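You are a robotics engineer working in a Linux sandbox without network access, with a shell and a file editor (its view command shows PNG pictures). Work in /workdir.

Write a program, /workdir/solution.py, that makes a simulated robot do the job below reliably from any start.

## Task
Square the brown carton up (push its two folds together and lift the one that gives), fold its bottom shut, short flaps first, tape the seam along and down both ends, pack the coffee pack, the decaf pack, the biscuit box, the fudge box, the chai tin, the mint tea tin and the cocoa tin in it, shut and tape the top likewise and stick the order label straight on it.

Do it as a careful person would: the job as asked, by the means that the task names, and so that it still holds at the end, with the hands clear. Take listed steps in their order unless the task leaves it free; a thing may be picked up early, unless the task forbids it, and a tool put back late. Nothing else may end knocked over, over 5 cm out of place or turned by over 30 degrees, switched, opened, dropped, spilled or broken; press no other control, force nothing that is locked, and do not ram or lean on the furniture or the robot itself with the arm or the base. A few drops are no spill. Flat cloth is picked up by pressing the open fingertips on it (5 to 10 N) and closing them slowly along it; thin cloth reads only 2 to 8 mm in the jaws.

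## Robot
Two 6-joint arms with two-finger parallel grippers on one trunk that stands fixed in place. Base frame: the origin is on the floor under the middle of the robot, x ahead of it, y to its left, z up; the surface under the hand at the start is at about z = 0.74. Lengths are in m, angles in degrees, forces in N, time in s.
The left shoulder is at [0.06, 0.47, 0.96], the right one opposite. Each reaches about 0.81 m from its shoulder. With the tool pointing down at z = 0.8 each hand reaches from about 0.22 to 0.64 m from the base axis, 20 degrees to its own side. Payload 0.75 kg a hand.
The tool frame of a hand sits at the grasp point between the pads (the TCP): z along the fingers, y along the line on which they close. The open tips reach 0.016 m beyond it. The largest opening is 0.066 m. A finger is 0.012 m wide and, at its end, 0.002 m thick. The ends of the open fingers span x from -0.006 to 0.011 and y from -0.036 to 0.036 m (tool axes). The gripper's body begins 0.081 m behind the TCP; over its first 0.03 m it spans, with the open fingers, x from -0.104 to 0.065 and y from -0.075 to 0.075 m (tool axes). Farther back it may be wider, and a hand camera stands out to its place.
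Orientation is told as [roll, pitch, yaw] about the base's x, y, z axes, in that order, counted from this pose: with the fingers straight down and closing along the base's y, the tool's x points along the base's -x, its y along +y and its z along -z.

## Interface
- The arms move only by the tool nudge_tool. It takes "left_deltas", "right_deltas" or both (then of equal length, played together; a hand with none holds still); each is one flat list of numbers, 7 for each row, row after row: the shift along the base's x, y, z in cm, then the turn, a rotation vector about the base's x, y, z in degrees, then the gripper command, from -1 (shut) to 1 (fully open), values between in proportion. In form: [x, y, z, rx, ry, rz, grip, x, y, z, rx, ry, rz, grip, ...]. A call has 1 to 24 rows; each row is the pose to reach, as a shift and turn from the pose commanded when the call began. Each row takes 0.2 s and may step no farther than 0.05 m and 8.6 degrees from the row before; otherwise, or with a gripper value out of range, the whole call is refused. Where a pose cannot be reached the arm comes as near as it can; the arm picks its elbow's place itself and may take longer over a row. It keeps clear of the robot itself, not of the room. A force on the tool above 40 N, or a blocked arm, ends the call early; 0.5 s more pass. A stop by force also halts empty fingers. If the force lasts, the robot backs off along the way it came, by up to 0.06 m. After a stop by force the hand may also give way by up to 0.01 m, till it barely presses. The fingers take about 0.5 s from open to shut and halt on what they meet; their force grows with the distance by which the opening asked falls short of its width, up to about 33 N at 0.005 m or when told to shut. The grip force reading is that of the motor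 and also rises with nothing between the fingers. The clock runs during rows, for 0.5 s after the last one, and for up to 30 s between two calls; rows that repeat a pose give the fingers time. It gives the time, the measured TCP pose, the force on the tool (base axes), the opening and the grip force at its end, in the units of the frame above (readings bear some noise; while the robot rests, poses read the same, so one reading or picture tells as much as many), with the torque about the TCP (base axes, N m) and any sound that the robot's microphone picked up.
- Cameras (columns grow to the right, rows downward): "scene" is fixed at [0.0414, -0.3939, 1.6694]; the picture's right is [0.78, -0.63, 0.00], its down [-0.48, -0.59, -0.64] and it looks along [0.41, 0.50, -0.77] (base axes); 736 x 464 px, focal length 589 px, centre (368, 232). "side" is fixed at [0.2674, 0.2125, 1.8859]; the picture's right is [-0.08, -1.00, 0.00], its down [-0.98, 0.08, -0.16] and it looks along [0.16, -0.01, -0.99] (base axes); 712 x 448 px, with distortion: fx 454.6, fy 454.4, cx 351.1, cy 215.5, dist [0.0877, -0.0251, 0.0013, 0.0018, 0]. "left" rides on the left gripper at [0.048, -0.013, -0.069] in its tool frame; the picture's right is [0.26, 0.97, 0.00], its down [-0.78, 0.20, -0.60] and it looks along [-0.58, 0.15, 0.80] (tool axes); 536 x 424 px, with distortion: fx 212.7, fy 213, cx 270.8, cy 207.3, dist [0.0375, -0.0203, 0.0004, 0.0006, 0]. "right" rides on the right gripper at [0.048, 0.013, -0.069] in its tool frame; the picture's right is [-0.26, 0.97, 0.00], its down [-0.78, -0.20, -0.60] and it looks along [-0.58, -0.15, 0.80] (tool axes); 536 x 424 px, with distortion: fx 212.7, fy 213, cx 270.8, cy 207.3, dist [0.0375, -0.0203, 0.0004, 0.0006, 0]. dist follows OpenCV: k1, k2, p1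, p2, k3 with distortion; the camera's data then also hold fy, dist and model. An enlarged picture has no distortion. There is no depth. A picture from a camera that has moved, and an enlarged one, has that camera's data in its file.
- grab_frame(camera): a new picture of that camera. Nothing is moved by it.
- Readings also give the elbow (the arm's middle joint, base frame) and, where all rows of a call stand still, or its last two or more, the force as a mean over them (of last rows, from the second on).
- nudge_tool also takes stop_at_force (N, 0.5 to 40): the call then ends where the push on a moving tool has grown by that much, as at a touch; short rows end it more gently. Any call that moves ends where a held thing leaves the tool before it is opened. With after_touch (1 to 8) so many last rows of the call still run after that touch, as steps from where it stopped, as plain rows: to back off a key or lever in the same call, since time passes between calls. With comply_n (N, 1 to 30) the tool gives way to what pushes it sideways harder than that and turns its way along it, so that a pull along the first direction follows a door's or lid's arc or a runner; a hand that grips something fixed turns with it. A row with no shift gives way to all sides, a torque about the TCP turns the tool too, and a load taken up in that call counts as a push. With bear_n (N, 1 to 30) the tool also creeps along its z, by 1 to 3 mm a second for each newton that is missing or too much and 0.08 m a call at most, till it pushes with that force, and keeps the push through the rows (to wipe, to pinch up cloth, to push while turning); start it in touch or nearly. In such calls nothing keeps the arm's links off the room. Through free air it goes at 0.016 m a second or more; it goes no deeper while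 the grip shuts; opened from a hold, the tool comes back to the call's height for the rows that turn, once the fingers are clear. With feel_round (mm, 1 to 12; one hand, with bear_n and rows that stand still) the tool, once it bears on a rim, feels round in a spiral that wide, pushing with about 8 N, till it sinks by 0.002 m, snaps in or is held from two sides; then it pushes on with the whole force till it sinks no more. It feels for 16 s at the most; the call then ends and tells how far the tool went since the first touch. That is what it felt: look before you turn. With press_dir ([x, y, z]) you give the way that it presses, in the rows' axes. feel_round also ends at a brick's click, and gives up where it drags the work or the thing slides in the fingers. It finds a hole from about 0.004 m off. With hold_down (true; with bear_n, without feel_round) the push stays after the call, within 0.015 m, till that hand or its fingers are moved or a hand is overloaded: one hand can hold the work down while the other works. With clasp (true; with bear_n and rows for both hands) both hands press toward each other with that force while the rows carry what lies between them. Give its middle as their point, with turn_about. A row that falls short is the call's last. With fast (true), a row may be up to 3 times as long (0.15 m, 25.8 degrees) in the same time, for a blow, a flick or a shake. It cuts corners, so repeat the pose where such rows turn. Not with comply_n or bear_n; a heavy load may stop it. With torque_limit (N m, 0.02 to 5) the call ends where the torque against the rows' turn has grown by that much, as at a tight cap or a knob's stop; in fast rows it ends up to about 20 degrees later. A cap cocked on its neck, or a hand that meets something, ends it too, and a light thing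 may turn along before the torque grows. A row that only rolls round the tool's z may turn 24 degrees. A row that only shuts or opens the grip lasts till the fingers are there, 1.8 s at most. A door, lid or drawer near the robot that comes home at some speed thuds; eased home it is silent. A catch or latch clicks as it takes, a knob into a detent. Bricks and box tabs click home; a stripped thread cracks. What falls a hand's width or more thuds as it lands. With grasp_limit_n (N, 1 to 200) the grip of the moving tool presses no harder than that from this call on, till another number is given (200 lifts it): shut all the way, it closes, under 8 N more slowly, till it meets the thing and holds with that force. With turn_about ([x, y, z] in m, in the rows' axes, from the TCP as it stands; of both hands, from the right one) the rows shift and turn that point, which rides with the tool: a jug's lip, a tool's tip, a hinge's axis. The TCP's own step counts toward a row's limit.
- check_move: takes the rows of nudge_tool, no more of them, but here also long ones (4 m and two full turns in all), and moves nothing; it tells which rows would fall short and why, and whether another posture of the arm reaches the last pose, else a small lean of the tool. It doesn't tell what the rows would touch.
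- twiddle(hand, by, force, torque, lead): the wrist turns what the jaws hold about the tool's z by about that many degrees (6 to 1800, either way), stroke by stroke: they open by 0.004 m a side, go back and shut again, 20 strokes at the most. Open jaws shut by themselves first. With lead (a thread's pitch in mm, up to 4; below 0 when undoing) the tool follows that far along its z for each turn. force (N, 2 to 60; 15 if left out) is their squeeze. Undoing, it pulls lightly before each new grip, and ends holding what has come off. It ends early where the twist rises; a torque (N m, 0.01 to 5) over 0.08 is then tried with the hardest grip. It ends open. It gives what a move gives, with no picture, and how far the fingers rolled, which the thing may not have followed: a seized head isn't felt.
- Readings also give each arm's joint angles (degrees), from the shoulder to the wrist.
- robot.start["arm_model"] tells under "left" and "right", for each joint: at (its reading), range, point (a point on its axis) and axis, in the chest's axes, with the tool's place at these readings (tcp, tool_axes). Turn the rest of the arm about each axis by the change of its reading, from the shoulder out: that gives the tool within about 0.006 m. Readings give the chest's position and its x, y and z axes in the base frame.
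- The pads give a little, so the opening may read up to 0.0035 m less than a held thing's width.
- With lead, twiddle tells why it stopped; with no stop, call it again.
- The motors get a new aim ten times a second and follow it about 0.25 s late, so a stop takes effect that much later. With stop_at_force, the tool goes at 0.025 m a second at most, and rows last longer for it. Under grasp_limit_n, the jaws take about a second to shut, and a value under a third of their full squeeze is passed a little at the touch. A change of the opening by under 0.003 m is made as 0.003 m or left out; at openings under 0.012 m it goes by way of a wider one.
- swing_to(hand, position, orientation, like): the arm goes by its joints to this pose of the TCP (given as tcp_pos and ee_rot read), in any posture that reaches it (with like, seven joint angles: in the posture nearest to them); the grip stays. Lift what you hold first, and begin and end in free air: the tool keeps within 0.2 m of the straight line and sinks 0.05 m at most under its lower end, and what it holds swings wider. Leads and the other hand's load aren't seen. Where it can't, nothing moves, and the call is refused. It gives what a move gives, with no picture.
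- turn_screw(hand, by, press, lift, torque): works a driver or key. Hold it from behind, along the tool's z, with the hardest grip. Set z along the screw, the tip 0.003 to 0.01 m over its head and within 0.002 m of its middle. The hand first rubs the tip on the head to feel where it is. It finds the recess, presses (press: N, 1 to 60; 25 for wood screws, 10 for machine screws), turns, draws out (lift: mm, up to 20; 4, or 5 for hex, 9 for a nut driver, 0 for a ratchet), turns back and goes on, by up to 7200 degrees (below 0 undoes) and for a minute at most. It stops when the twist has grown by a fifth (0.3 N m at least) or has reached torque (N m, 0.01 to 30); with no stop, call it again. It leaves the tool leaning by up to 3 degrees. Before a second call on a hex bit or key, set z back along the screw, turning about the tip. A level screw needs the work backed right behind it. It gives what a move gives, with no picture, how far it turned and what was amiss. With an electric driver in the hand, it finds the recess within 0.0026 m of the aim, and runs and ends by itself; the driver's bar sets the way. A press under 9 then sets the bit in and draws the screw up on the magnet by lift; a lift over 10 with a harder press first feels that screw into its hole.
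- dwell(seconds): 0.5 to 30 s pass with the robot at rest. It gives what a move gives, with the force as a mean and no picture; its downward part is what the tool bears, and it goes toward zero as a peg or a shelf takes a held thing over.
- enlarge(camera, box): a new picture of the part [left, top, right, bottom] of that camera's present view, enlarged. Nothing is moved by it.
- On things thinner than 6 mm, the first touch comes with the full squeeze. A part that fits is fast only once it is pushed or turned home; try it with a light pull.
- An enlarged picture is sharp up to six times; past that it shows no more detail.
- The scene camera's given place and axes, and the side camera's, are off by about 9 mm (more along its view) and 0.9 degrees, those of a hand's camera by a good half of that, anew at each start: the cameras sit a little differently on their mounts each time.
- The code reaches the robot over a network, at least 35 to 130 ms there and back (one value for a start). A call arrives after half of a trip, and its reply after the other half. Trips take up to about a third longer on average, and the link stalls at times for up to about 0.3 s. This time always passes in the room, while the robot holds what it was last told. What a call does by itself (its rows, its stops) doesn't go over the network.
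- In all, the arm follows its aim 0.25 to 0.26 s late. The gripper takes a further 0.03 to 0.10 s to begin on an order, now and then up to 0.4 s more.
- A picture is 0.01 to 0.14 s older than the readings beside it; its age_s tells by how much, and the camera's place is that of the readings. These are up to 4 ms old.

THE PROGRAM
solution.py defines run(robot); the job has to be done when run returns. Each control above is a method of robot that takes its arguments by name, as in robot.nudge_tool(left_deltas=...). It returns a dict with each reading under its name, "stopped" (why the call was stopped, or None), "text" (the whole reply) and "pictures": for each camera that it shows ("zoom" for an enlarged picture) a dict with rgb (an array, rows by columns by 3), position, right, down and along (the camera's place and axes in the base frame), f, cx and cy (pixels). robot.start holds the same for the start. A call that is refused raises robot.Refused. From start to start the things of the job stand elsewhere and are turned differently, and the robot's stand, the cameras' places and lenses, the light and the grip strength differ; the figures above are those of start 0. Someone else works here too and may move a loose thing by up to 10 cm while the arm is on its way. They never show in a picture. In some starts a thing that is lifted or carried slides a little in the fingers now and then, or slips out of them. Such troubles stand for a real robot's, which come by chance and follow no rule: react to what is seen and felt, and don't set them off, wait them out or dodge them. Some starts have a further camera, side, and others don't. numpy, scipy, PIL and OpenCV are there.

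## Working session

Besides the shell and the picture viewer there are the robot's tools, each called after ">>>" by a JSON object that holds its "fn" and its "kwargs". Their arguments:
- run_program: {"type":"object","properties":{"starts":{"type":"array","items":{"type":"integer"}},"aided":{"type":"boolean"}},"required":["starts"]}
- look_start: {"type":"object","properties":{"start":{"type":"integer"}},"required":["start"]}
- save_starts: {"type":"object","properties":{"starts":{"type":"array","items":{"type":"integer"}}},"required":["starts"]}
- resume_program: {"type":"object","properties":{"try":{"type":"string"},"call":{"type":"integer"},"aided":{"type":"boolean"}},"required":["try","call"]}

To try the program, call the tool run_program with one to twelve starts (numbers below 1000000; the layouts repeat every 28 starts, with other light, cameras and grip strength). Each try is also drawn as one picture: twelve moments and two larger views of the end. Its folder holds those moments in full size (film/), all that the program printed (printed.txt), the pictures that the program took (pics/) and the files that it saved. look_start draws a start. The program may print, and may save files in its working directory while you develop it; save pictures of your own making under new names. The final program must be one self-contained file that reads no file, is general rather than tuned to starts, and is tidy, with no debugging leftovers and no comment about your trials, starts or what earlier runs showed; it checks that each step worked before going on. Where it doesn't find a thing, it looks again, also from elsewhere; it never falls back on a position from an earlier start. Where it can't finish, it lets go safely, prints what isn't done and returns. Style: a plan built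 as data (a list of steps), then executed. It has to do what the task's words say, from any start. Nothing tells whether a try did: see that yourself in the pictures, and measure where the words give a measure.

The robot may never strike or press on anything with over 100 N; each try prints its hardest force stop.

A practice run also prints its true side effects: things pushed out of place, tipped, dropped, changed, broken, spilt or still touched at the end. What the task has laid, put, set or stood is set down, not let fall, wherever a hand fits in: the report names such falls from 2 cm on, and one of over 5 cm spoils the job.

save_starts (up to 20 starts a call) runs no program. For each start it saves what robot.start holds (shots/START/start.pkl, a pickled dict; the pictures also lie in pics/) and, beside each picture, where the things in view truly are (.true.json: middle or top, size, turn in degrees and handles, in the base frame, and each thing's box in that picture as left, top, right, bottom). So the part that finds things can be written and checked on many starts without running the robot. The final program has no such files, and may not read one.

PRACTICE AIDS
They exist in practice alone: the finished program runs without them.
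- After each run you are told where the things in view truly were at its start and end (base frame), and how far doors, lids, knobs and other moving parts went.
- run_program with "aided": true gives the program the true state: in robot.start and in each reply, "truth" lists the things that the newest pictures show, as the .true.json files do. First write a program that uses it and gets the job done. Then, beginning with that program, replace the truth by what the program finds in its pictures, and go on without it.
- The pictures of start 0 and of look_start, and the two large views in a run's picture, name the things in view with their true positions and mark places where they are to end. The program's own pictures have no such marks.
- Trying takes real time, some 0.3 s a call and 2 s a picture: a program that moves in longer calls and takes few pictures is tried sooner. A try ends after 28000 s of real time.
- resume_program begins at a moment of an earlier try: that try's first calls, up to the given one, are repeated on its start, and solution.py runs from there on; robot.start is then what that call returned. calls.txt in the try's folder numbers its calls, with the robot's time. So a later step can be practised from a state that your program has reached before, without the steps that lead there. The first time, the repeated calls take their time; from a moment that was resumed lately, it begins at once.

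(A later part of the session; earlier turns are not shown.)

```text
truly, at the start (base frame, m): brown carton middle [0.45, 0.015, 0.742], turned -90.0 degrees; coffee pack middle [0.34, 0.23, 0.757], turned -87.0 degrees; brown carton inside top [0.405, 0.015, 0.828], turned -90.0 degrees; decaf pack middle [0.425, 0.23, 0.757], turned -92.0 degrees; biscuit box middle [0.51, 0.23, 0.755], turned -88.0 degrees; fudge box middle [0.61, 0.256, 0.754], turned 71.0 degrees; chai tin middle [0.452, 0.414, 0.758], turned 124.0 degrees; mint tea tin middle [0.642, 0.112, 0.758], turned -34.0 degrees; cocoa tin middle [0.323, 0.325, 0.758], turned -7.0 degrees; order label middle [0.695, -0.37, 0.815], turned -90.0 degrees; brown carton back bottom flap middle [0.356, -0.155, 0.752], turned to 0.0 degrees (shut 90.0, open 0.0); brown carton front bottom flap middle [0.356, 0.015, 0.742], turned to 0.0 degrees (shut 90.0, open 0.0); brown carton left bottom flap middle [0.36, 0.05, 0.749], turned to 0.0 degrees (shut 90.0, open 0.0); brown carton right bottom flap middle [0.36, -0.19, 0.745], turned to -0.0 degrees (shut 90.0, open 0.0); brown carton back wall middle [0.45, -0.155, 0.752], turned to 178.0 degrees (shut 90.0, open 0.0); brown carton left wall middle [0.45, 0.05, 0.749], turned to 2.0 degrees (shut 90.0, open 0.0)
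truly, at the end (base frame, m): brown carton middle [0.422, 0.027, 0.792], turned -20.0 degrees; coffee pack middle [0.368, 0.019, 0.764], turned -20.0 degrees; decaf pack middle [0.474, -0.019, 0.764], turned -20.0 degrees; biscuit box middle [0.33, -0.098, 0.762], turned -20.0 degrees; fudge box middle [0.422, -0.13, 0.761], turned -20.0 degrees; mint tea tin middle [0.396, -0.058, 0.761], turned -19.0 degrees; cocoa tin middle [0.347, -0.041, 0.765], turned -20.0 degrees; order label middle [0.38, -0.094, 0.845], turned -110.0 degrees; brown carton back top flap middle [0.383, -0.097, 0.843], turned to 90.2 degrees (shut 90.0, open 0.0); brown carton front top flap middle [0.407, -0.013, 0.843], turned to 90.2 degrees (shut 90.0, open 0.0); brown carton right top flap middle [0.468, -0.084, 0.839], turned to 90.0 degrees (shut 90.0, open 0.0); brown carton left top flap middle [0.321, -0.027, 0.839], turned to 90.0 degrees (shut 90.0, open 0.0); brown carton back wall middle [0.368, -0.138, 0.792], turned to 92.2 degrees (shut 90.0, open 0.0); red tape gun middle [0.461, -0.427, 0.769], turned 10.0 degrees; brown carton left wall middle [0.28, -0.014, 0.792], turned to 87.8 degrees (shut 90.0, open 0.0); brown carton right wall middle [0.509, -0.098, 0.792], turned to 87.8 degrees (shut 90.0, open 0.0)
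truly, parts that move: brown carton back bottom flap turns from 90 (shut) to 0 (open) degrees: 0 at the start, -0.4 to 90.4 on the way, 90 at the end; brown carton front bottom flap turns from 90 (shut) to 0 (open) degrees: 0 at the start, 0 to 90.4 on the way, 90 at the end; brown carton left bottom flap turns from 90 (shut) to 0 (open) degrees: 0 at the start, 0 to 154.3 on the way, 89.7 at the end; brown carton right bottom flap turns from 90 (shut) to 0 (open) degrees: -0 at the start, -0 to 152.7 on the way, 89.8 at the end; brown carton back wall turns from 90 (shut) to 0 (open) degrees: 178 at the start, 45 to 178 on the way, 92.2 at the end; brown carton left wall turns from 90 (shut) to 0 (open) degrees: 2 at the start, 2 to 135 on the way, 87.8 at the end; brown carton front top flap turns from 90 (shut) to 0 (open) degrees: 0 at the start, 0 to 90.3 on the way, 90.2 at the end; brown carton left top flap turns from 90 (shut) to 0 (open) degrees: 0 at the start, 0 to 129.5 on the way, 90 at the end

start 126: the program ran to its end; ended at 1042 s after 695 calls; force stops 0; side effects: none; picture: runs/212_start126/film.png
truly, at the start (base frame, m): brown carton middle [0.4, 0.065, 0.742], turned -90.0 degrees; coffee pack middle [0.358, 0.385, 0.757], turned -163.0 degrees; brown carton inside top [0.355, 0.065, 0.828], turned -90.0 degrees; decaf pack middle [0.623, 0.361, 0.757], turned -174.0 degrees; biscuit box middle [0.333, 0.485, 0.755], turned -90.0 degrees; fudge box middle [0.575, 0.464, 0.754], turned 37.0 degrees; chai tin middle [0.458, 0.279, 0.758], turned 102.0 degrees; mint tea tin middle [0.474, 0.482, 0.758], turned 23.0 degrees; cocoa tin middle [0.364, 0.285, 0.758], turned -137.0 degrees; order label middle [0.645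, -0.32, 0.815], turned -90.0 degrees; brown carton front bottom flap middle [0.306, 0.065, 0.742], turned to 0.0 degrees (shut 90.0, open 0.0); brown carton left bottom flap middle [0.31, 0.1, 0.749], turned to 0.0 degrees (shut 90.0, open 0.0); brown carton back bottom flap middle [0.306, -0.105, 0.752], turned to 0.0 degrees (shut 90.0, open 0.0); brown carton left wall middle [0.4, 0.1, 0.749], turned to 2.0 degrees (shut 90.0, open 0.0); brown carton back wall middle [0.4, -0.105, 0.752], turned to 178.0 degrees (shut 90.0, open 0.0); brown carton right bottom flap middle [0.31, -0.14, 0.745], turned to -0.0 degrees (shut 90.0, open 0.0)
truly, at the end (base frame, m): brown carton middle [0.418, 0.029, 0.792], turned -21.0 degrees; coffee pack middle [0.364, 0.019, 0.764], turned 161.0 degrees; decaf pack middle [0.464, -0.019, 0.764], turned 159.0 degrees; biscuit box middle [0.32, -0.094, 0.762], turned -21.0 degrees; fudge box middle [0.418, -0.13, 0.761], turned -21.0 degrees; chai tin middle [0.452, -0.079, 0.765], turned 70.0 degrees; mint tea tin middle [0.393, -0.057, 0.761], turned -110.0 degrees; cocoa tin middle [0.342, -0.037, 0.765], turned -111.0 degrees; order label middle [0.375, -0.094, 0.845], turned -112.0 degrees; brown carton back top flap middle [0.377, -0.095, 0.843], turned to 90.2 degrees (shut 90.0, open 0.0); brown carton front top flap middle [0.403, -0.012, 0.843], turned to 90.2 degrees (shut 90.0, open 0.0); red tape gun middle [0.412, -0.38, 0.769], turned 6.0 degrees; brown carton right top flap middle [0.463, -0.083, 0.839], turned to 90.0 degrees (shut 90.0, open 0.0); brown carton left top flap middle [0.317, -0.024, 0.839], turned to 90.0 degrees (shut 90.0, open 0.0); brown carton back wall middle [0.362, -0.136, 0.792], turned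 to 92.1 degrees (shut 90.0, open 0.0); brown carton left wall middle [0.276, -0.01, 0.792], turned to 87.9 degrees (shut 90.0, open 0.0)
truly, parts that move: brown carton front bottom flap turns from 90 (shut) to 0 (open) degrees: 0 at the start, 0 to 90.4 on the way, 90 at the end; brown carton left bottom flap turns from 90 (shut) to 0 (open) degrees: 0 at the start, 0 to 154.1 on the way, 89.7 at the end; brown carton back bottom flap turns from 90 (shut) to 0 (open) degrees: 0 at the start, -0.8 to 90.4 on the way, 90 at the end; brown carton left wall turns from 90 (shut) to 0 (open) degrees: 2 at the start, 2 to 135 on the way, 87.9 at the end; brown carton back wall turns from 90 (shut) to 0 (open) degrees: 178 at the start, 45 to 178 on the way, 92.1 at the end; brown carton right bottom flap turns from 90 (shut) to 0 (open) degrees: -0 at the start, -0 to 152.8 on the way, 89.8 at the end; brown carton back top flap turns from 90 (shut) to 0 (open) degrees: 0 at the start, -0.9 to 90.3 on the way, 90.2 at the end; brown carton front top flap turns from 90 (shut) to 0 (open) degrees: 0 at the start, -0.3 to 90.3 on the way, 90.2 at the end

start 127: the program ran to its end; ended at 1142 s after 725 calls; force stops 0; side effects: none; picture: runs/212_start127/film.png
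truly, at the start (base frame, m): brown carton middle [0.45, -0.085, 0.742], turned -90.0 degrees; coffee pack middle [0.476, 0.26, 0.757], turned -89.0 degrees; brown carton inside top [0.405, -0.085, 0.828], turned -90.0 degrees; decaf pack middle [0.485, 0.09, 0.757], turned -34.0 degrees; biscuit box middle [0.371, 0.337, 0.755], turned 103.0 degrees; fudge box middle [0.645, -0.138, 0.754], turned -174.0 degrees; chai tin middle [0.369, 0.115, 0.758], turned 56.0 degrees; mint tea tin middle [0.301, 0.243, 0.758], turned -176.0 degrees; cocoa tin middle [0.601, 0.315, 0.758], turned -2.0 degrees; order label middle [0.695, -0.47, 0.815], turned -90.0 degrees; brown carton left bottom flap middle [0.36, -0.05, 0.749], turned to 0.0 degrees (shut 90.0, open 0.0); brown carton front bottom flap middle [0.356, -0.085, 0.742], turned to 0.0 degrees (shut 90.0, open 0.0); brown carton back bottom flap middle [0.356, -0.255, 0.752], turned to 0.0 degrees (shut 90.0, open 0.0); brown carton left wall middle [0.45, -0.05, 0.749], turned to 2.0 degrees (shut 90.0, open 0.0); brown carton right bottom flap middle [0.36, -0.29, 0.745], turned to -0.0 degrees (shut 90.0, open 0.0); brown carton back wall middle [0.45, -0.255, 0.752], turned to 178.0 degrees (shut 90.0, open 0.0)
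truly, at the end (base frame, m): brown carton middle [0.421, 0.027, 0.792], turned -20.0 degrees; coffee pack middle [0.368, 0.019, 0.764], turned -20.0 degrees; brown carton inside top [0.391, -0.054, 0.748], turned -20.0 degrees; decaf pack middle [0.471, -0.02, 0.764], turned 160.0 degrees; biscuit box middle [0.328, -0.098, 0.762], turned 160.0 degrees; fudge box middle [0.427, -0.134, 0.761], turned 160.0 degrees; chai tin middle [0.456, -0.08, 0.765], turned 70.0 degrees; mint tea tin middle [0.397, -0.058, 0.761], turned 70.0 degrees; cocoa tin middle [0.348, -0.042, 0.765], turned -21.0 degrees; order label middle [0.377, -0.093, 0.845], turned -110.0 degrees; brown carton back top flap middle [0.381, -0.097, 0.843], turned to 90.2 degrees (shut 90.0, open 0.0); brown carton front top flap middle [0.406, -0.014, 0.843], turned to 90.2 degrees (shut 90.0, open 0.0); brown carton left top flap middle [0.32, -0.027, 0.839], turned to 90.0 degrees (shut 90.0, open 0.0); brown carton right top flap middle [0.467, -0.084, 0.839], turned to 90.0 degrees (shut 90.0, open 0.0); brown carton back wall middle [0.366, -0.138, 0.792], turned to 91.9 degrees (shut 90.0, open 0.0); brown carton left wall middle [0.279, -0.014, 0.792], turned to 88.1 degrees (shut 90.0, open 0.0)
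truly, parts that move: brown carton left bottom flap turns from 90 (shut) to 0 (open) degrees: 0 at the start, 0 to 154.7 on the way, 89.7 at the end; brown carton front bottom flap turns from 90 (shut) to 0 (open) degrees: 0 at the start, 0 to 90.4 on the way, 90 at the end; brown carton back bottom flap turns from 90 (shut) to 0 (open) degrees: 0 at the start, -0.4 to 90.4 on the way, 90 at the end; brown carton left wall turns from 90 (shut) to 0 (open) degrees: 2 at the start, 2 to 135 on the way, 88.1 at the end; brown carton right bottom flap turns from 90 (shut) to 0 (open) degrees: -0 at the start, -0 to 152.5 on the way, 89.7 at the end; brown carton back wall turns from 90 (shut) to 0 (open) degrees: 178 at the start, 45 to 178 on the way, 91.9 at the end; brown carton left top flap turns from 90 (shut) to 0 (open) degrees: 0 at the start, 0 to 129.5 on the way, 90 at the end; brown carton front top flap turns from 90 (shut) to 0 (open) degrees: 0 at the start, -0.3 to 90.3 on the way, 90.2 at the end

start 128: the program ran to its end; ended at 1035 s after 709 calls; force stops 0; side effects: none; picture: runs/212_start128/film.png
truly, at the start (base frame, m): brown carton middle [0.416, 0.035, 0.742], turned -107.0 degrees; coffee pack middle [0.285, 0.236, 0.757], turned -83.0 degrees; brown carton inside top [0.373, 0.048, 0.828], turned -107.0 degrees; decaf pack middle [0.424, 0.29, 0.757], turned -80.0 degrees; biscuit box middle [0.545, 0.32, 0.755], turned -78.0 degrees; fudge box middle [0.629, 0.26, 0.754], turned -112.0 degrees; chai tin middle [0.674, 0.391, 0.758], turned -52.0 degrees; mint tea tin middle [0.438, 0.467, 0.758], turned 137.0 degrees; cocoa tin middle [0.34, 0.36, 0.758], turned -106.0 degrees; order label middle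 [0.643, -0.274, 0.815], turned -90.0 degrees; brown carton back bottom flap middle [0.277, -0.1, 0.752], turned to 0.0 degrees (shut 90.0, open 0.0); brown carton front bottom flap middle [0.326, 0.063, 0.742], turned to 0.0 degrees (shut 90.0, open 0.0); brown carton left bottom flap middle [0.34, 0.095, 0.749], turned to 0.0 degrees (shut 90.0, open 0.0); brown carton back wall middle [0.367, -0.127, 0.752], turned to 178.0 degrees (shut 90.0, open 0.0); brown carton left wall middle [0.426, 0.069, 0.749], turned to 2.0 degrees (shut 90.0, open 0.0); brown carton back top flap middle [0.457, -0.154, 0.752], turned to 0.0 degrees (shut 90.0, open 0.0)
truly, at the end (base frame, m): brown carton middle [0.423, 0.025, 0.792], turned -21.0 degrees; coffee pack middle [0.37, 0.017, 0.764], turned -20.0 degrees; brown carton inside top [0.392, -0.056, 0.748], turned -21.0 degrees; decaf pack middle [0.475, -0.022, 0.764], turned -21.0 degrees; biscuit box middle [0.329, -0.097, 0.762], turned -22.0 degrees; fudge box middle [0.425, -0.135, 0.761], turned 159.0 degrees; chai tin middle [0.461, -0.086, 0.765], turned -22.0 degrees; mint tea tin middle [0.401, -0.062, 0.761], turned 158.0 degrees; cocoa tin middle [0.347, -0.04, 0.765], turned -111.0 degrees; order label middle [0.38, -0.097, 0.845], turned -112.0 degrees; brown carton back top flap middle [0.381, -0.098, 0.843], turned to 90.2 degrees (shut 90.0, open 0.0); brown carton front top flap middle [0.408, -0.015, 0.843], turned to 90.2 degrees (shut 90.0, open 0.0); red tape gun middle [0.419, -0.379, 0.769], turned 6.0 degrees; brown carton right top flap middle [0.468, -0.086, 0.839], turned to 90.0 degrees (shut 90.0, open 0.0); brown carton left top flap middle [0.322, -0.027, 0.839], turned to 90.0 degrees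 (shut 90.0, open 0.0); brown carton back wall middle [0.366, -0.139, 0.792], turned to 91.8 degrees (shut 90.0, open 0.0)
truly, parts that move: brown carton back bottom flap turns from 90 (shut) to 0 (open) degrees: 0 at the start, -0.8 to 90.4 on the way, 90 at the end; brown carton front bottom flap turns from 90 (shut) to 0 (open) degrees: 0 at the start, -0.8 to 90.4 on the way, 90 at the end; brown carton left bottom flap turns from 90 (shut) to 0 (open) degrees: 0 at the start, 0 to 155 on the way, 89.7 at the end; brown carton back wall turns from 90 (shut) to 0 (open) degrees: 178 at the start, 45 to 178 on the way, 91.8 at the end; brown carton left wall turns from 90 (shut) to 0 (open) degrees: 2 at the start, 2 to 135 on the way, 88.2 at the end; brown carton back top flap turns from 90 (shut) to 0 (open) degrees: 0 at the start, -0.7 to 90.3 on the way, 90.2 at the end; brown carton front top flap turns from 90 (shut) to 0 (open) degrees: 0 at the start, 0 to 90.3 on the way, 90.2 at the end; brown carton left top flap turns from 90 (shut) to 0 (open) degrees: 0 at the start, 0 to 129.4 on the way, 90 at the end

start 129: the program ran to its end; ended at 1198 s after 793 calls; force stops 0; side effects: none; picture: runs/212_start129/film.png
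truly, at the start (base frame, m): brown carton middle [0.465, 0.018, 0.742], turned -97.0 degrees; coffee pack middle [0.453, 0.272, 0.757], turned 76.0 degrees; brown carton inside top [0.421, 0.024, 0.828], turned -97.0 degrees; decaf pack middle [0.375, 0.28, 0.757], turned -92.0 degrees; biscuit box middle [0.468, 0.446, 0.755], turned -116.0 degrees; fudge box middle [0.6, 0.182, 0.754], turned -137.0 degrees; chai tin middle [0.289, 0.38, 0.758], turned 25.0 degrees; mint tea tin middle [0.359, 0.489, 0.758], turned -50.0 degrees; cocoa tin middle [0.582, 0.404, 0.758], turned -174.0 degrees; order label middle [0.645, -0.32, 0.815], turned -90.0 degrees; brown carton front bottom flap middle [0.372, 0.03, 0.742], turned to 0.0 degrees (shut 90.0, open 0.0); brown carton left bottom flap middle [0.38, 0.065, 0.749], turned to 0.0 degrees (shut 90.0, open 0.0); brown carton back bottom flap middle [0.35, -0.138, 0.752], turned to 0.0 degrees (shut 90.0, open 0.0); brown carton left wall middle [0.47, 0.053, 0.749], turned to 2.0 degrees (shut 90.0, open 0.0); brown carton back wall middle [0.443, -0.15, 0.752], turned to 178.0 degrees (shut 90.0, open 0.0); brown carton right bottom flap middle [0.349, -0.173, 0.745], turned to -0.0 degrees (shut 90.0, open 0.0)
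truly, at the end (base frame, m): brown carton middle [0.423, 0.028, 0.792], turned -21.0 degrees; coffee pack middle [0.364, 0.023, 0.764], turned -21.0 degrees; decaf pack middle [0.471, -0.017, 0.764], turned -21.0 degrees; biscuit box middle [0.326, -0.094, 0.762], turned 159.0 degrees; fudge box middle [0.425, -0.132, 0.761], turned 159.0 degrees; chai tin middle [0.455, -0.08, 0.765], turned -111.0 degrees; mint tea tin middle [0.396, -0.056, 0.761], turned -111.0 degrees; cocoa tin middle [0.346, -0.038, 0.765], turned 157.0 degrees; order label middle [0.377, -0.091, 0.845], turned -112.0 degrees; brown carton back top flap middle [0.379, -0.094, 0.843], turned to 90.2 degrees (shut 90.0, open 0.0); brown carton front top flap middle [0.408, -0.012, 0.843], turned to 90.2 degrees (shut 90.0, open 0.0); red tape gun middle [0.414, -0.381, 0.769], turned 6.0 degrees; brown carton right top flap middle [0.467, -0.082, 0.839], turned to 90.0 degrees (shut 90.0, open 0.0); brown carton back wall middle [0.363, -0.135, 0.792], turned to 90.8 degrees (shut 90.0, open 0.0); brown carton left top flap middle [0.32, -0.025, 0.839], turned to 90.0 degrees (shut 90.0, open 0.0); brown carton left wall middle [0.279, -0.01, 0.792], turned to 89.2 degrees (shut 90.0, open 0.0)
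truly, parts that move: brown carton front bottom flap turns from 90 (shut) to 0 (open) degrees: 0 at the start, 0 to 90.5 on the way, 90 at the end; brown carton left bottom flap turns from 90 (shut) to 0 (open) degrees: 0 at the start, 0 to 154.5 on the way, 89.7 at the end; brown carton back bottom flap turns from 90 (shut) to 0 (open) degrees: 0 at the start, -0.9 to 90.5 on the way, 90 at the end; brown carton left wall turns from 90 (shut) to 0 (open) degrees: 2 at the start, 2 to 135 on the way, 89.2 at the end; brown carton back wall turns from 90 (shut) to 0 (open) degrees: 178 at the start, 45 to 178 on the way, 90.8 at the end; brown carton right bottom flap turns from 90 (shut) to 0 (open) degrees: -0 at the start, -0 to 152.6 on the way, 89.7 at the end; brown carton left top flap turns from 90 (shut) to 0 (open) degrees: 0 at the start, 0 to 129.5 on the way, 90 at the end; brown carton front top flap turns from 90 (shut) to 0 (open) degrees: 0 at the start, 0 to 90.3 on the way, 90.2 at the end

start 130: the program ran to its end; ended at 674 s after 455 calls; force stops 0; side effects: none; picture: runs/212_start130/film.png
truly, at the start (base frame, m): brown carton middle [0.418, -0.034, 0.742], turned -79.0 degrees; coffee pack middle [0.285, 0.146, 0.757], turned 89.0 degrees; brown carton inside top [0.374, -0.043, 0.828], turned -79.0 degrees; decaf pack middle [0.39, 0.183, 0.757], turned -79.0 degrees; biscuit box middle [0.471, 0.26, 0.755], turned 81.0 degrees; fudge box middle [0.604, 0.096, 0.754], turned 144.0 degrees; chai tin middle [0.384, 0.355, 0.758], turned -137.0 degrees; mint tea tin middle [0.649, 0.235, 0.758], turned -156.0 degrees; cocoa tin middle [0.554, 0.424, 0.758], turned -26.0 degrees; order label middle [0.747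, -0.357, 0.815], turned -70.0 degrees; brown carton left bottom flap middle [0.323, -0.017, 0.749], turned to 0.0 degrees (shut 90.0, open 0.0); brown carton front bottom flap middle [0.326, -0.052, 0.742], turned to 0.0 degrees (shut 90.0, open 0.0); brown carton left wall middle [0.411, 0.001, 0.749], turned to 2.0 degrees (shut 90.0, open 0.0); brown carton back bottom flap middle [0.36, -0.219, 0.752], turned to 0.0 degrees (shut 90.0, open 0.0); brown carton back wall middle [0.452, -0.2, 0.752], turned to 178.0 degrees (shut 90.0, open 0.0); brown carton right bottom flap middle [0.37, -0.253, 0.745], turned to -0.0 degrees (shut 90.0, open 0.0)
truly, at the end (base frame, m): brown carton middle [0.462, 0.006, 0.792], turned -53.0 degrees; coffee pack middle [0.401, 0.027, 0.764], turned -54.0 degrees; brown carton inside top [0.392, -0.046, 0.748], turned -53.0 degrees; decaf pack middle [0.466, -0.064, 0.764], turned -53.0 degrees; biscuit box middle [0.32, -0.037, 0.762], turned -53.0 degrees; fudge box middle [0.568, -0.006, 0.754], turned 140.0 degrees; chai tin middle [0.384, 0.355, 0.758], turned -137.0 degrees; mint tea tin middle [0.649, 0.235, 0.758], turned -156.0 degrees; cocoa tin middle [0.554, 0.424, 0.758], turned -26.0 degrees; order label middle [0.747, -0.357, 0.815], turned -70.0 degrees; brown carton left top flap middle [0.321, 0.05, 0.882], turned to -0.0 degrees (shut 90.0, open 0.0); brown carton right top flap middle [0.466, -0.146, 0.882], turned to 0.0 degrees (shut 90.0, open 0.0); brown carton back top flap middle [0.326, -0.102, 0.886], turned to 1.1 degrees (shut 90.0, open 0.0); brown carton front top flap middle [0.461, 0.006, 0.886], turned to 1.1 degrees (shut 90.0, open 0.0); red tape gun middle [0.411, -0.475, 0.769], turned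 10.0 degrees; brown carton left wall middle [0.321, 0.05, 0.792], turned to 87.9 degrees (shut 90.0, open 0.0)
truly, parts that move: brown carton left bottom flap turns from 90 (shut) to 0 (open) degrees: 0 at the start, 0 to 154.7 on the way, 90 at the end; brown carton front bottom flap turns from 90 (shut) to 0 (open) degrees: 0 at the start, 0 to 90.4 on the way, 90.3 at the end; brown carton left wall turns from 90 (shut) to 0 (open) degrees: 2 at the start, 2 to 135 on the way, 87.9 at the end; brown carton back bottom flap turns from 90 (shut) to 0 (open) degrees: 0 at the start, -0.6 to 90.4 on the way, 90.2 at the end; brown carton back wall turns from 90 (shut) to 0 (open) degrees: 178 at the start, 45 to 178 on the way, 92.1 at the end; brown carton right bottom flap turns from 90 (shut) to 0 (open) degrees: -0 at the start, -0 to 152.7 on the way, 90 at the end; brown carton left top flap turns from 90 (shut) to 0 (open) degrees: 0 at the start, 0 to 0 on the way, -0 at the end; brown carton front top flap turns from 90 (shut) to 0 (open) degrees: 0 at the start, 0 to 2.1 on the way, 1.1 at the end

start 131: the program ran to its end; ended at 1076 s after 732 calls; force stops 0; side effects: none; picture: runs/212_start131/film.png
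truly, at the start (base frame, m): brown carton middle [0.449, -0.04, 0.742], turned -106.0 degrees; coffee pack middle [0.348, 0.257, 0.757], turned 99.0 degrees; brown carton inside top [0.406, -0.027, 0.828], turned -106.0 degrees; decaf pack middle [0.432, 0.147, 0.757], turned 178.0 degrees; biscuit box middle [0.577, 0.4, 0.755], turned -178.0 degrees; fudge box middle [0.565, 0.228, 0.754], turned 21.0 degrees; chai tin middle [0.408, 0.423, 0.758], turned -179.0 degrees; mint tea tin middle [0.508, 0.302, 0.758], turned 179.0 degrees; cocoa tin middle [0.629, 0.105, 0.758], turned -40.0 degrees; order label middle [0.678, -0.325, 0.815], turned -85.0 degrees; brown carton back bottom flap middle [0.312, -0.177, 0.752], turned to 0.0 degrees (shut 90.0, open 0.0); brown carton front bottom flap middle [0.358, -0.014, 0.742], turned to 0.0 degrees (shut 90.0, open 0.0); brown carton left bottom flap middle [0.372, 0.019, 0.749], turned to 0.0 degrees (shut 90.0, open 0.0); brown carton back wall middle [0.402, -0.203, 0.752], turned to 178.0 degrees (shut 90.0, open 0.0); brown carton left wall middle [0.458, -0.006, 0.749], turned to 2.0 degrees (shut 90.0, open 0.0); brown carton back top flap middle [0.492, -0.229, 0.752], turned to 0.0 degrees (shut 90.0, open 0.0)
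truly, at the end (base frame, m): brown carton middle [0.419, 0.026, 0.792], turned -20.0 degrees; coffee pack middle [0.37, 0.017, 0.764], turned 160.0 degrees; decaf pack middle [0.468, -0.02, 0.764], turned 160.0 degrees; biscuit box middle [0.321, -0.097, 0.762], turned 160.0 degrees; fudge box middle [0.426, -0.135, 0.761], turned -20.0 degrees; mint tea tin middle [0.396, -0.059, 0.761], turned 160.0 degrees; cocoa tin middle [0.338, -0.04, 0.765], turned 160.0 degrees; order label middle [0.377, -0.097, 0.845], turned -110.0 degrees; brown carton back top flap middle [0.378, -0.098, 0.843], turned to 90.2 degrees (shut 90.0, open 0.0); brown carton front top flap middle [0.404, -0.014, 0.843], turned to 90.2 degrees (shut 90.0, open 0.0); brown carton right top flap middle [0.465, -0.084, 0.839], turned to 90.0 degrees (shut 90.0, open 0.0); brown carton back wall middle [0.364, -0.139, 0.792], turned to 91.7 degrees (shut 90.0, open 0.0); brown carton left top flap middle [0.318, -0.028, 0.839], turned to 90.0 degrees (shut 90.0, open 0.0); red tape gun middle [0.412, -0.475, 0.769], turned 10.0 degrees; brown carton left wall middle [0.277, -0.014, 0.792], turned to 88.3 degrees (shut 90.0, open 0.0); brown carton right wall middle [0.506, -0.098, 0.792], turned to 88.3 degrees (shut 90.0, open 0.0)
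truly, parts that move: brown carton back bottom flap turns from 90 (shut) to 0 (open) degrees: 0 at the start, -0.3 to 90.4 on the way, 90 at the end; brown carton front bottom flap turns from 90 (shut) to 0 (open) degrees: 0 at the start, -0.2 to 90.4 on the way, 90 at the end; brown carton left bottom flap turns from 90 (shut) to 0 (open) degrees: 0 at the start, 0 to 154.9 on the way, 89.7 at the end; brown carton back wall turns from 90 (shut) to 0 (open) degrees: 178 at the start, 45 to 178 on the way, 91.7 at the end; brown carton left wall turns from 90 (shut) to 0 (open) degrees: 2 at the start, 2 to 135 on the way, 88.3 at the end; brown carton back top flap turns from 90 (shut) to 0 (open) degrees: 0 at the start, -0.3 to 90.3 on the way, 90.2 at the end; brown carton left top flap turns from 90 (shut) to 0 (open) degrees: 0 at the start, 0 to 129.5 on the way, 90 at the end; brown carton front top flap turns from 90 (shut) to 0 (open) degrees: 0 at the start, 0 to 90.3 on the way, 90.2 at the end

start 132: the program ran to its end; ended at 1271 s after 863 calls; force stops 0; side effects: none; picture: runs/212_start132/film.png
truly, at the start (base frame, m): brown carton middle [0.485, 0.017, 0.742], turned -88.0 degrees; coffee pack middle [0.342, 0.201, 0.757], turned -10.0 degrees; brown carton inside top [0.44, 0.016, 0.828], turned -88.0 degrees; decaf pack middle [0.713, 0.339, 0.757], turned 92.0 degrees; biscuit box middle [0.483, 0.23, 0.755], turned 63.0 degrees; fudge box middle [0.613, 0.396, 0.754], turned 22.0 degrees; chai tin middle [0.601, 0.182, 0.758], turned -111.0 degrees; mint tea tin middle [0.48, 0.399, 0.758], turned -132.0 degrees; cocoa tin middle [0.624, 0.289, 0.758], turned 160.0 degrees; order label middle [0.746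, -0.307, 0.815], turned -80.0 degrees; brown carton front bottom flap middle [0.391, 0.014, 0.742], turned to 0.0 degrees (shut 90.0, open 0.0); brown carton left bottom flap middle [0.393, 0.049, 0.749], turned to 0.0 degrees (shut 90.0, open 0.0); brown carton back bottom flap middle [0.398, -0.156, 0.752], turned to 0.0 degrees (shut 90.0, open 0.0); brown carton left wall middle [0.483, 0.053, 0.749], turned to 2.0 degrees (shut 90.0, open 0.0); brown carton back wall middle [0.492, -0.152, 0.752], turned to 178.0 degrees (shut 90.0, open 0.0); brown carton left top flap middle [0.573, 0.056, 0.749], turned to 0.0 degrees (shut 90.0, open 0.0)
truly, at the end (base frame, m): brown carton middle [0.421, 0.023, 0.792], turned -22.0 degrees; coffee pack middle [0.363, 0.019, 0.764], turned -22.0 degrees; decaf pack middle [0.466, -0.023, 0.764], turned 158.0 degrees; biscuit box middle [0.316, -0.096, 0.762], turned -22.0 degrees; fudge box middle [0.42, -0.136, 0.761], turned -22.0 degrees; chai tin middle [0.452, -0.086, 0.765], turned -112.0 degrees; mint tea tin middle [0.39, -0.062, 0.761], turned -113.0 degrees; cocoa tin middle [0.34, -0.038, 0.765], turned 157.0 degrees; order label middle [0.374, -0.092, 0.845], turned -112.0 degrees; brown carton back top flap middle [0.373, -0.098, 0.843], turned to 90.2 degrees (shut 90.0, open 0.0); brown carton front top flap middle [0.405, -0.017, 0.843], turned to 90.2 degrees (shut 90.0, open 0.0); brown carton right top flap middle [0.462, -0.087, 0.839], turned to 90.0 degrees (shut 90.0, open 0.0); brown carton back wall middle [0.357, -0.138, 0.792], turned to 90.4 degrees (shut 90.0, open 0.0); brown carton left top flap middle [0.316, -0.028, 0.839], turned to 90.0 degrees (shut 90.0, open 0.0); red tape gun middle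 [0.462, -0.425, 0.769], turned 10.0 degrees; brown carton right wall middle [0.502, -0.103, 0.792], turned to 89.6 degrees (shut 90.0, open 0.0)
truly, parts that move: brown carton front bottom flap turns from 90 (shut) to 0 (open) degrees: 0 at the start, 0 to 90.5 on the way, 90 at the end; brown carton left bottom flap turns from 90 (shut) to 0 (open) degrees: 0 at the start, 0 to 153.4 on the way, 89.7 at the end; brown carton back bottom flap turns from 90 (shut) to 0 (open) degrees: 0 at the start, -0.5 to 90.5 on the way, 90 at the end; brown carton left wall turns from 90 (shut) to 0 (open) degrees: 2 at the start, 2 to 135 on the way, 89.6 at the end; brown carton back wall turns from 90 (shut) to 0 (open) degrees: 178 at the start, 45 to 178 on the way, 90.4 at the end; brown carton left top flap turns from 90 (shut) to 0 (open) degrees: 0 at the start, 0 to 129.5 on the way, 90 at the end; brown carton front top flap turns from 90 (shut) to 0 (open) degrees: 0 at the start, 0 to 90.3 on the way, 90.2 at the end; brown carton back top flap turns from 90 (shut) to 0 (open) degrees: 0 at the start, -0.2 to 90.3 on the way, 90.2 at the end

start 133: the program ran to its end; ended at 1129 s after 759 calls; force stops 0; side effects: none; picture: runs/212_start133/film.png
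truly, at the start (base frame, m): brown carton middle [0.45, 0.015, 0.742], turned -90.0 degrees; coffee pack middle [0.293, 0.282, 0.757], turned 92.0 degrees; brown carton inside top [0.405, 0.015, 0.828], turned -90.0 degrees; decaf pack middle [0.681, 0.219, 0.757], turned -111.0 degrees; biscuit box middle [0.464, 0.421, 0.755], turned -172.0 degrees; fudge box middle [0.43, 0.294, 0.754], turned -68.0 degrees; chai tin middle [0.586, 0.417, 0.758], turned -19.0 degrees; mint tea tin middle [0.323, 0.392, 0.758], turned 91.0 degrees; cocoa tin middle [0.512, 0.236, 0.758], turned -140.0 degrees; order label middle [0.695, -0.37, 0.815], turned -90.0 degrees; brown carton front bottom flap middle [0.356, 0.015, 0.742], turned to 0.0 degrees (shut 90.0, open 0.0); brown carton left bottom flap middle [0.36, 0.05, 0.749], turned to 0.0 degrees (shut 90.0, open 0.0); brown carton back bottom flap middle [0.356, -0.155, 0.752], turned to 0.0 degrees (shut 90.0, open 0.0); brown carton left wall middle [0.45, 0.05, 0.749], turned to 2.0 degrees (shut 90.0, open 0.0); brown carton right bottom flap middle [0.36, -0.19, 0.745], turned to -0.0 degrees (shut 90.0, open 0.0); brown carton back wall middle [0.45, -0.155, 0.752], turned to 178.0 degrees (shut 90.0, open 0.0)
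truly, at the end (base frame, m): brown carton middle [0.429, 0.032, 0.792], turned -20.0 degrees; coffee pack middle [0.376, 0.025, 0.764], turned 160.0 degrees; decaf pack middle [0.476, -0.013, 0.764], turned 160.0 degrees; biscuit box middle [0.338, -0.093, 0.762], turned 160.0 degrees; fudge box middle [0.436, -0.129, 0.761], turned -20.0 degrees; chai tin middle [0.462, -0.077, 0.765], turned -111.0 degrees; mint tea tin middle [0.407, -0.056, 0.761], turned -21.0 degrees; cocoa tin middle [0.359, -0.036, 0.765], turned -111.0 degrees; order label middle [0.383, -0.087, 0.845], turned -110.0 degrees; brown carton back top flap middle [0.388, -0.091, 0.843], turned to 90.2 degrees (shut 90.0, open 0.0); brown carton front top flap middle [0.414, -0.008, 0.843], turned to 90.2 degrees (shut 90.0, open 0.0); brown carton right top flap middle [0.475, -0.078, 0.839], turned to 90.0 degrees (shut 90.0, open 0.0); brown carton left top flap middle [0.327, -0.022, 0.839], turned to 90.0 degrees (shut 90.0, open 0.0); brown carton back wall middle [0.373, -0.132, 0.792], turned to 91.3 degrees (shut 90.0, open 0.0); red tape gun middle [0.467, -0.426, 0.769], turned 10.0 degrees; brown carton left wall middle [0.287, -0.008, 0.792], turned to 88.7 degrees (shut 90.0, open 0.0)
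truly, parts that move: brown carton front bottom flap turns from 90 (shut) to 0 (open) degrees: 0 at the start, 0 to 90.4 on the way, 90 at the end; brown carton left bottom flap turns from 90 (shut) to 0 (open) degrees: 0 at the start, 0 to 154.2 on the way, 89.7 at the end; brown carton back bottom flap turns from 90 (shut) to 0 (open) degrees: 0 at the start, -0.7 to 90.5 on the way, 90 at the end; brown carton left wall turns from 90 (shut) to 0 (open) degrees: 2 at the start, 2 to 135 on the way, 88.7 at the end; brown carton right bottom flap turns from 90 (shut) to 0 (open) degrees: -0 at the start, -0 to 152.7 on the way, 89.7 at the end; brown carton back wall turns from 90 (shut) to 0 (open) degrees: 178 at the start, 45 to 178 on the way, 91.3 at the end; brown carton front top flap turns from 90 (shut) to 0 (open) degrees: 0 at the start, 0 to 90.3 on the way, 90.2 at the end; brown carton left top flap turns from 90 (shut) to 0 (open) degrees: 0 at the start, 0 to 129.5 on the way, 90 at the end
```

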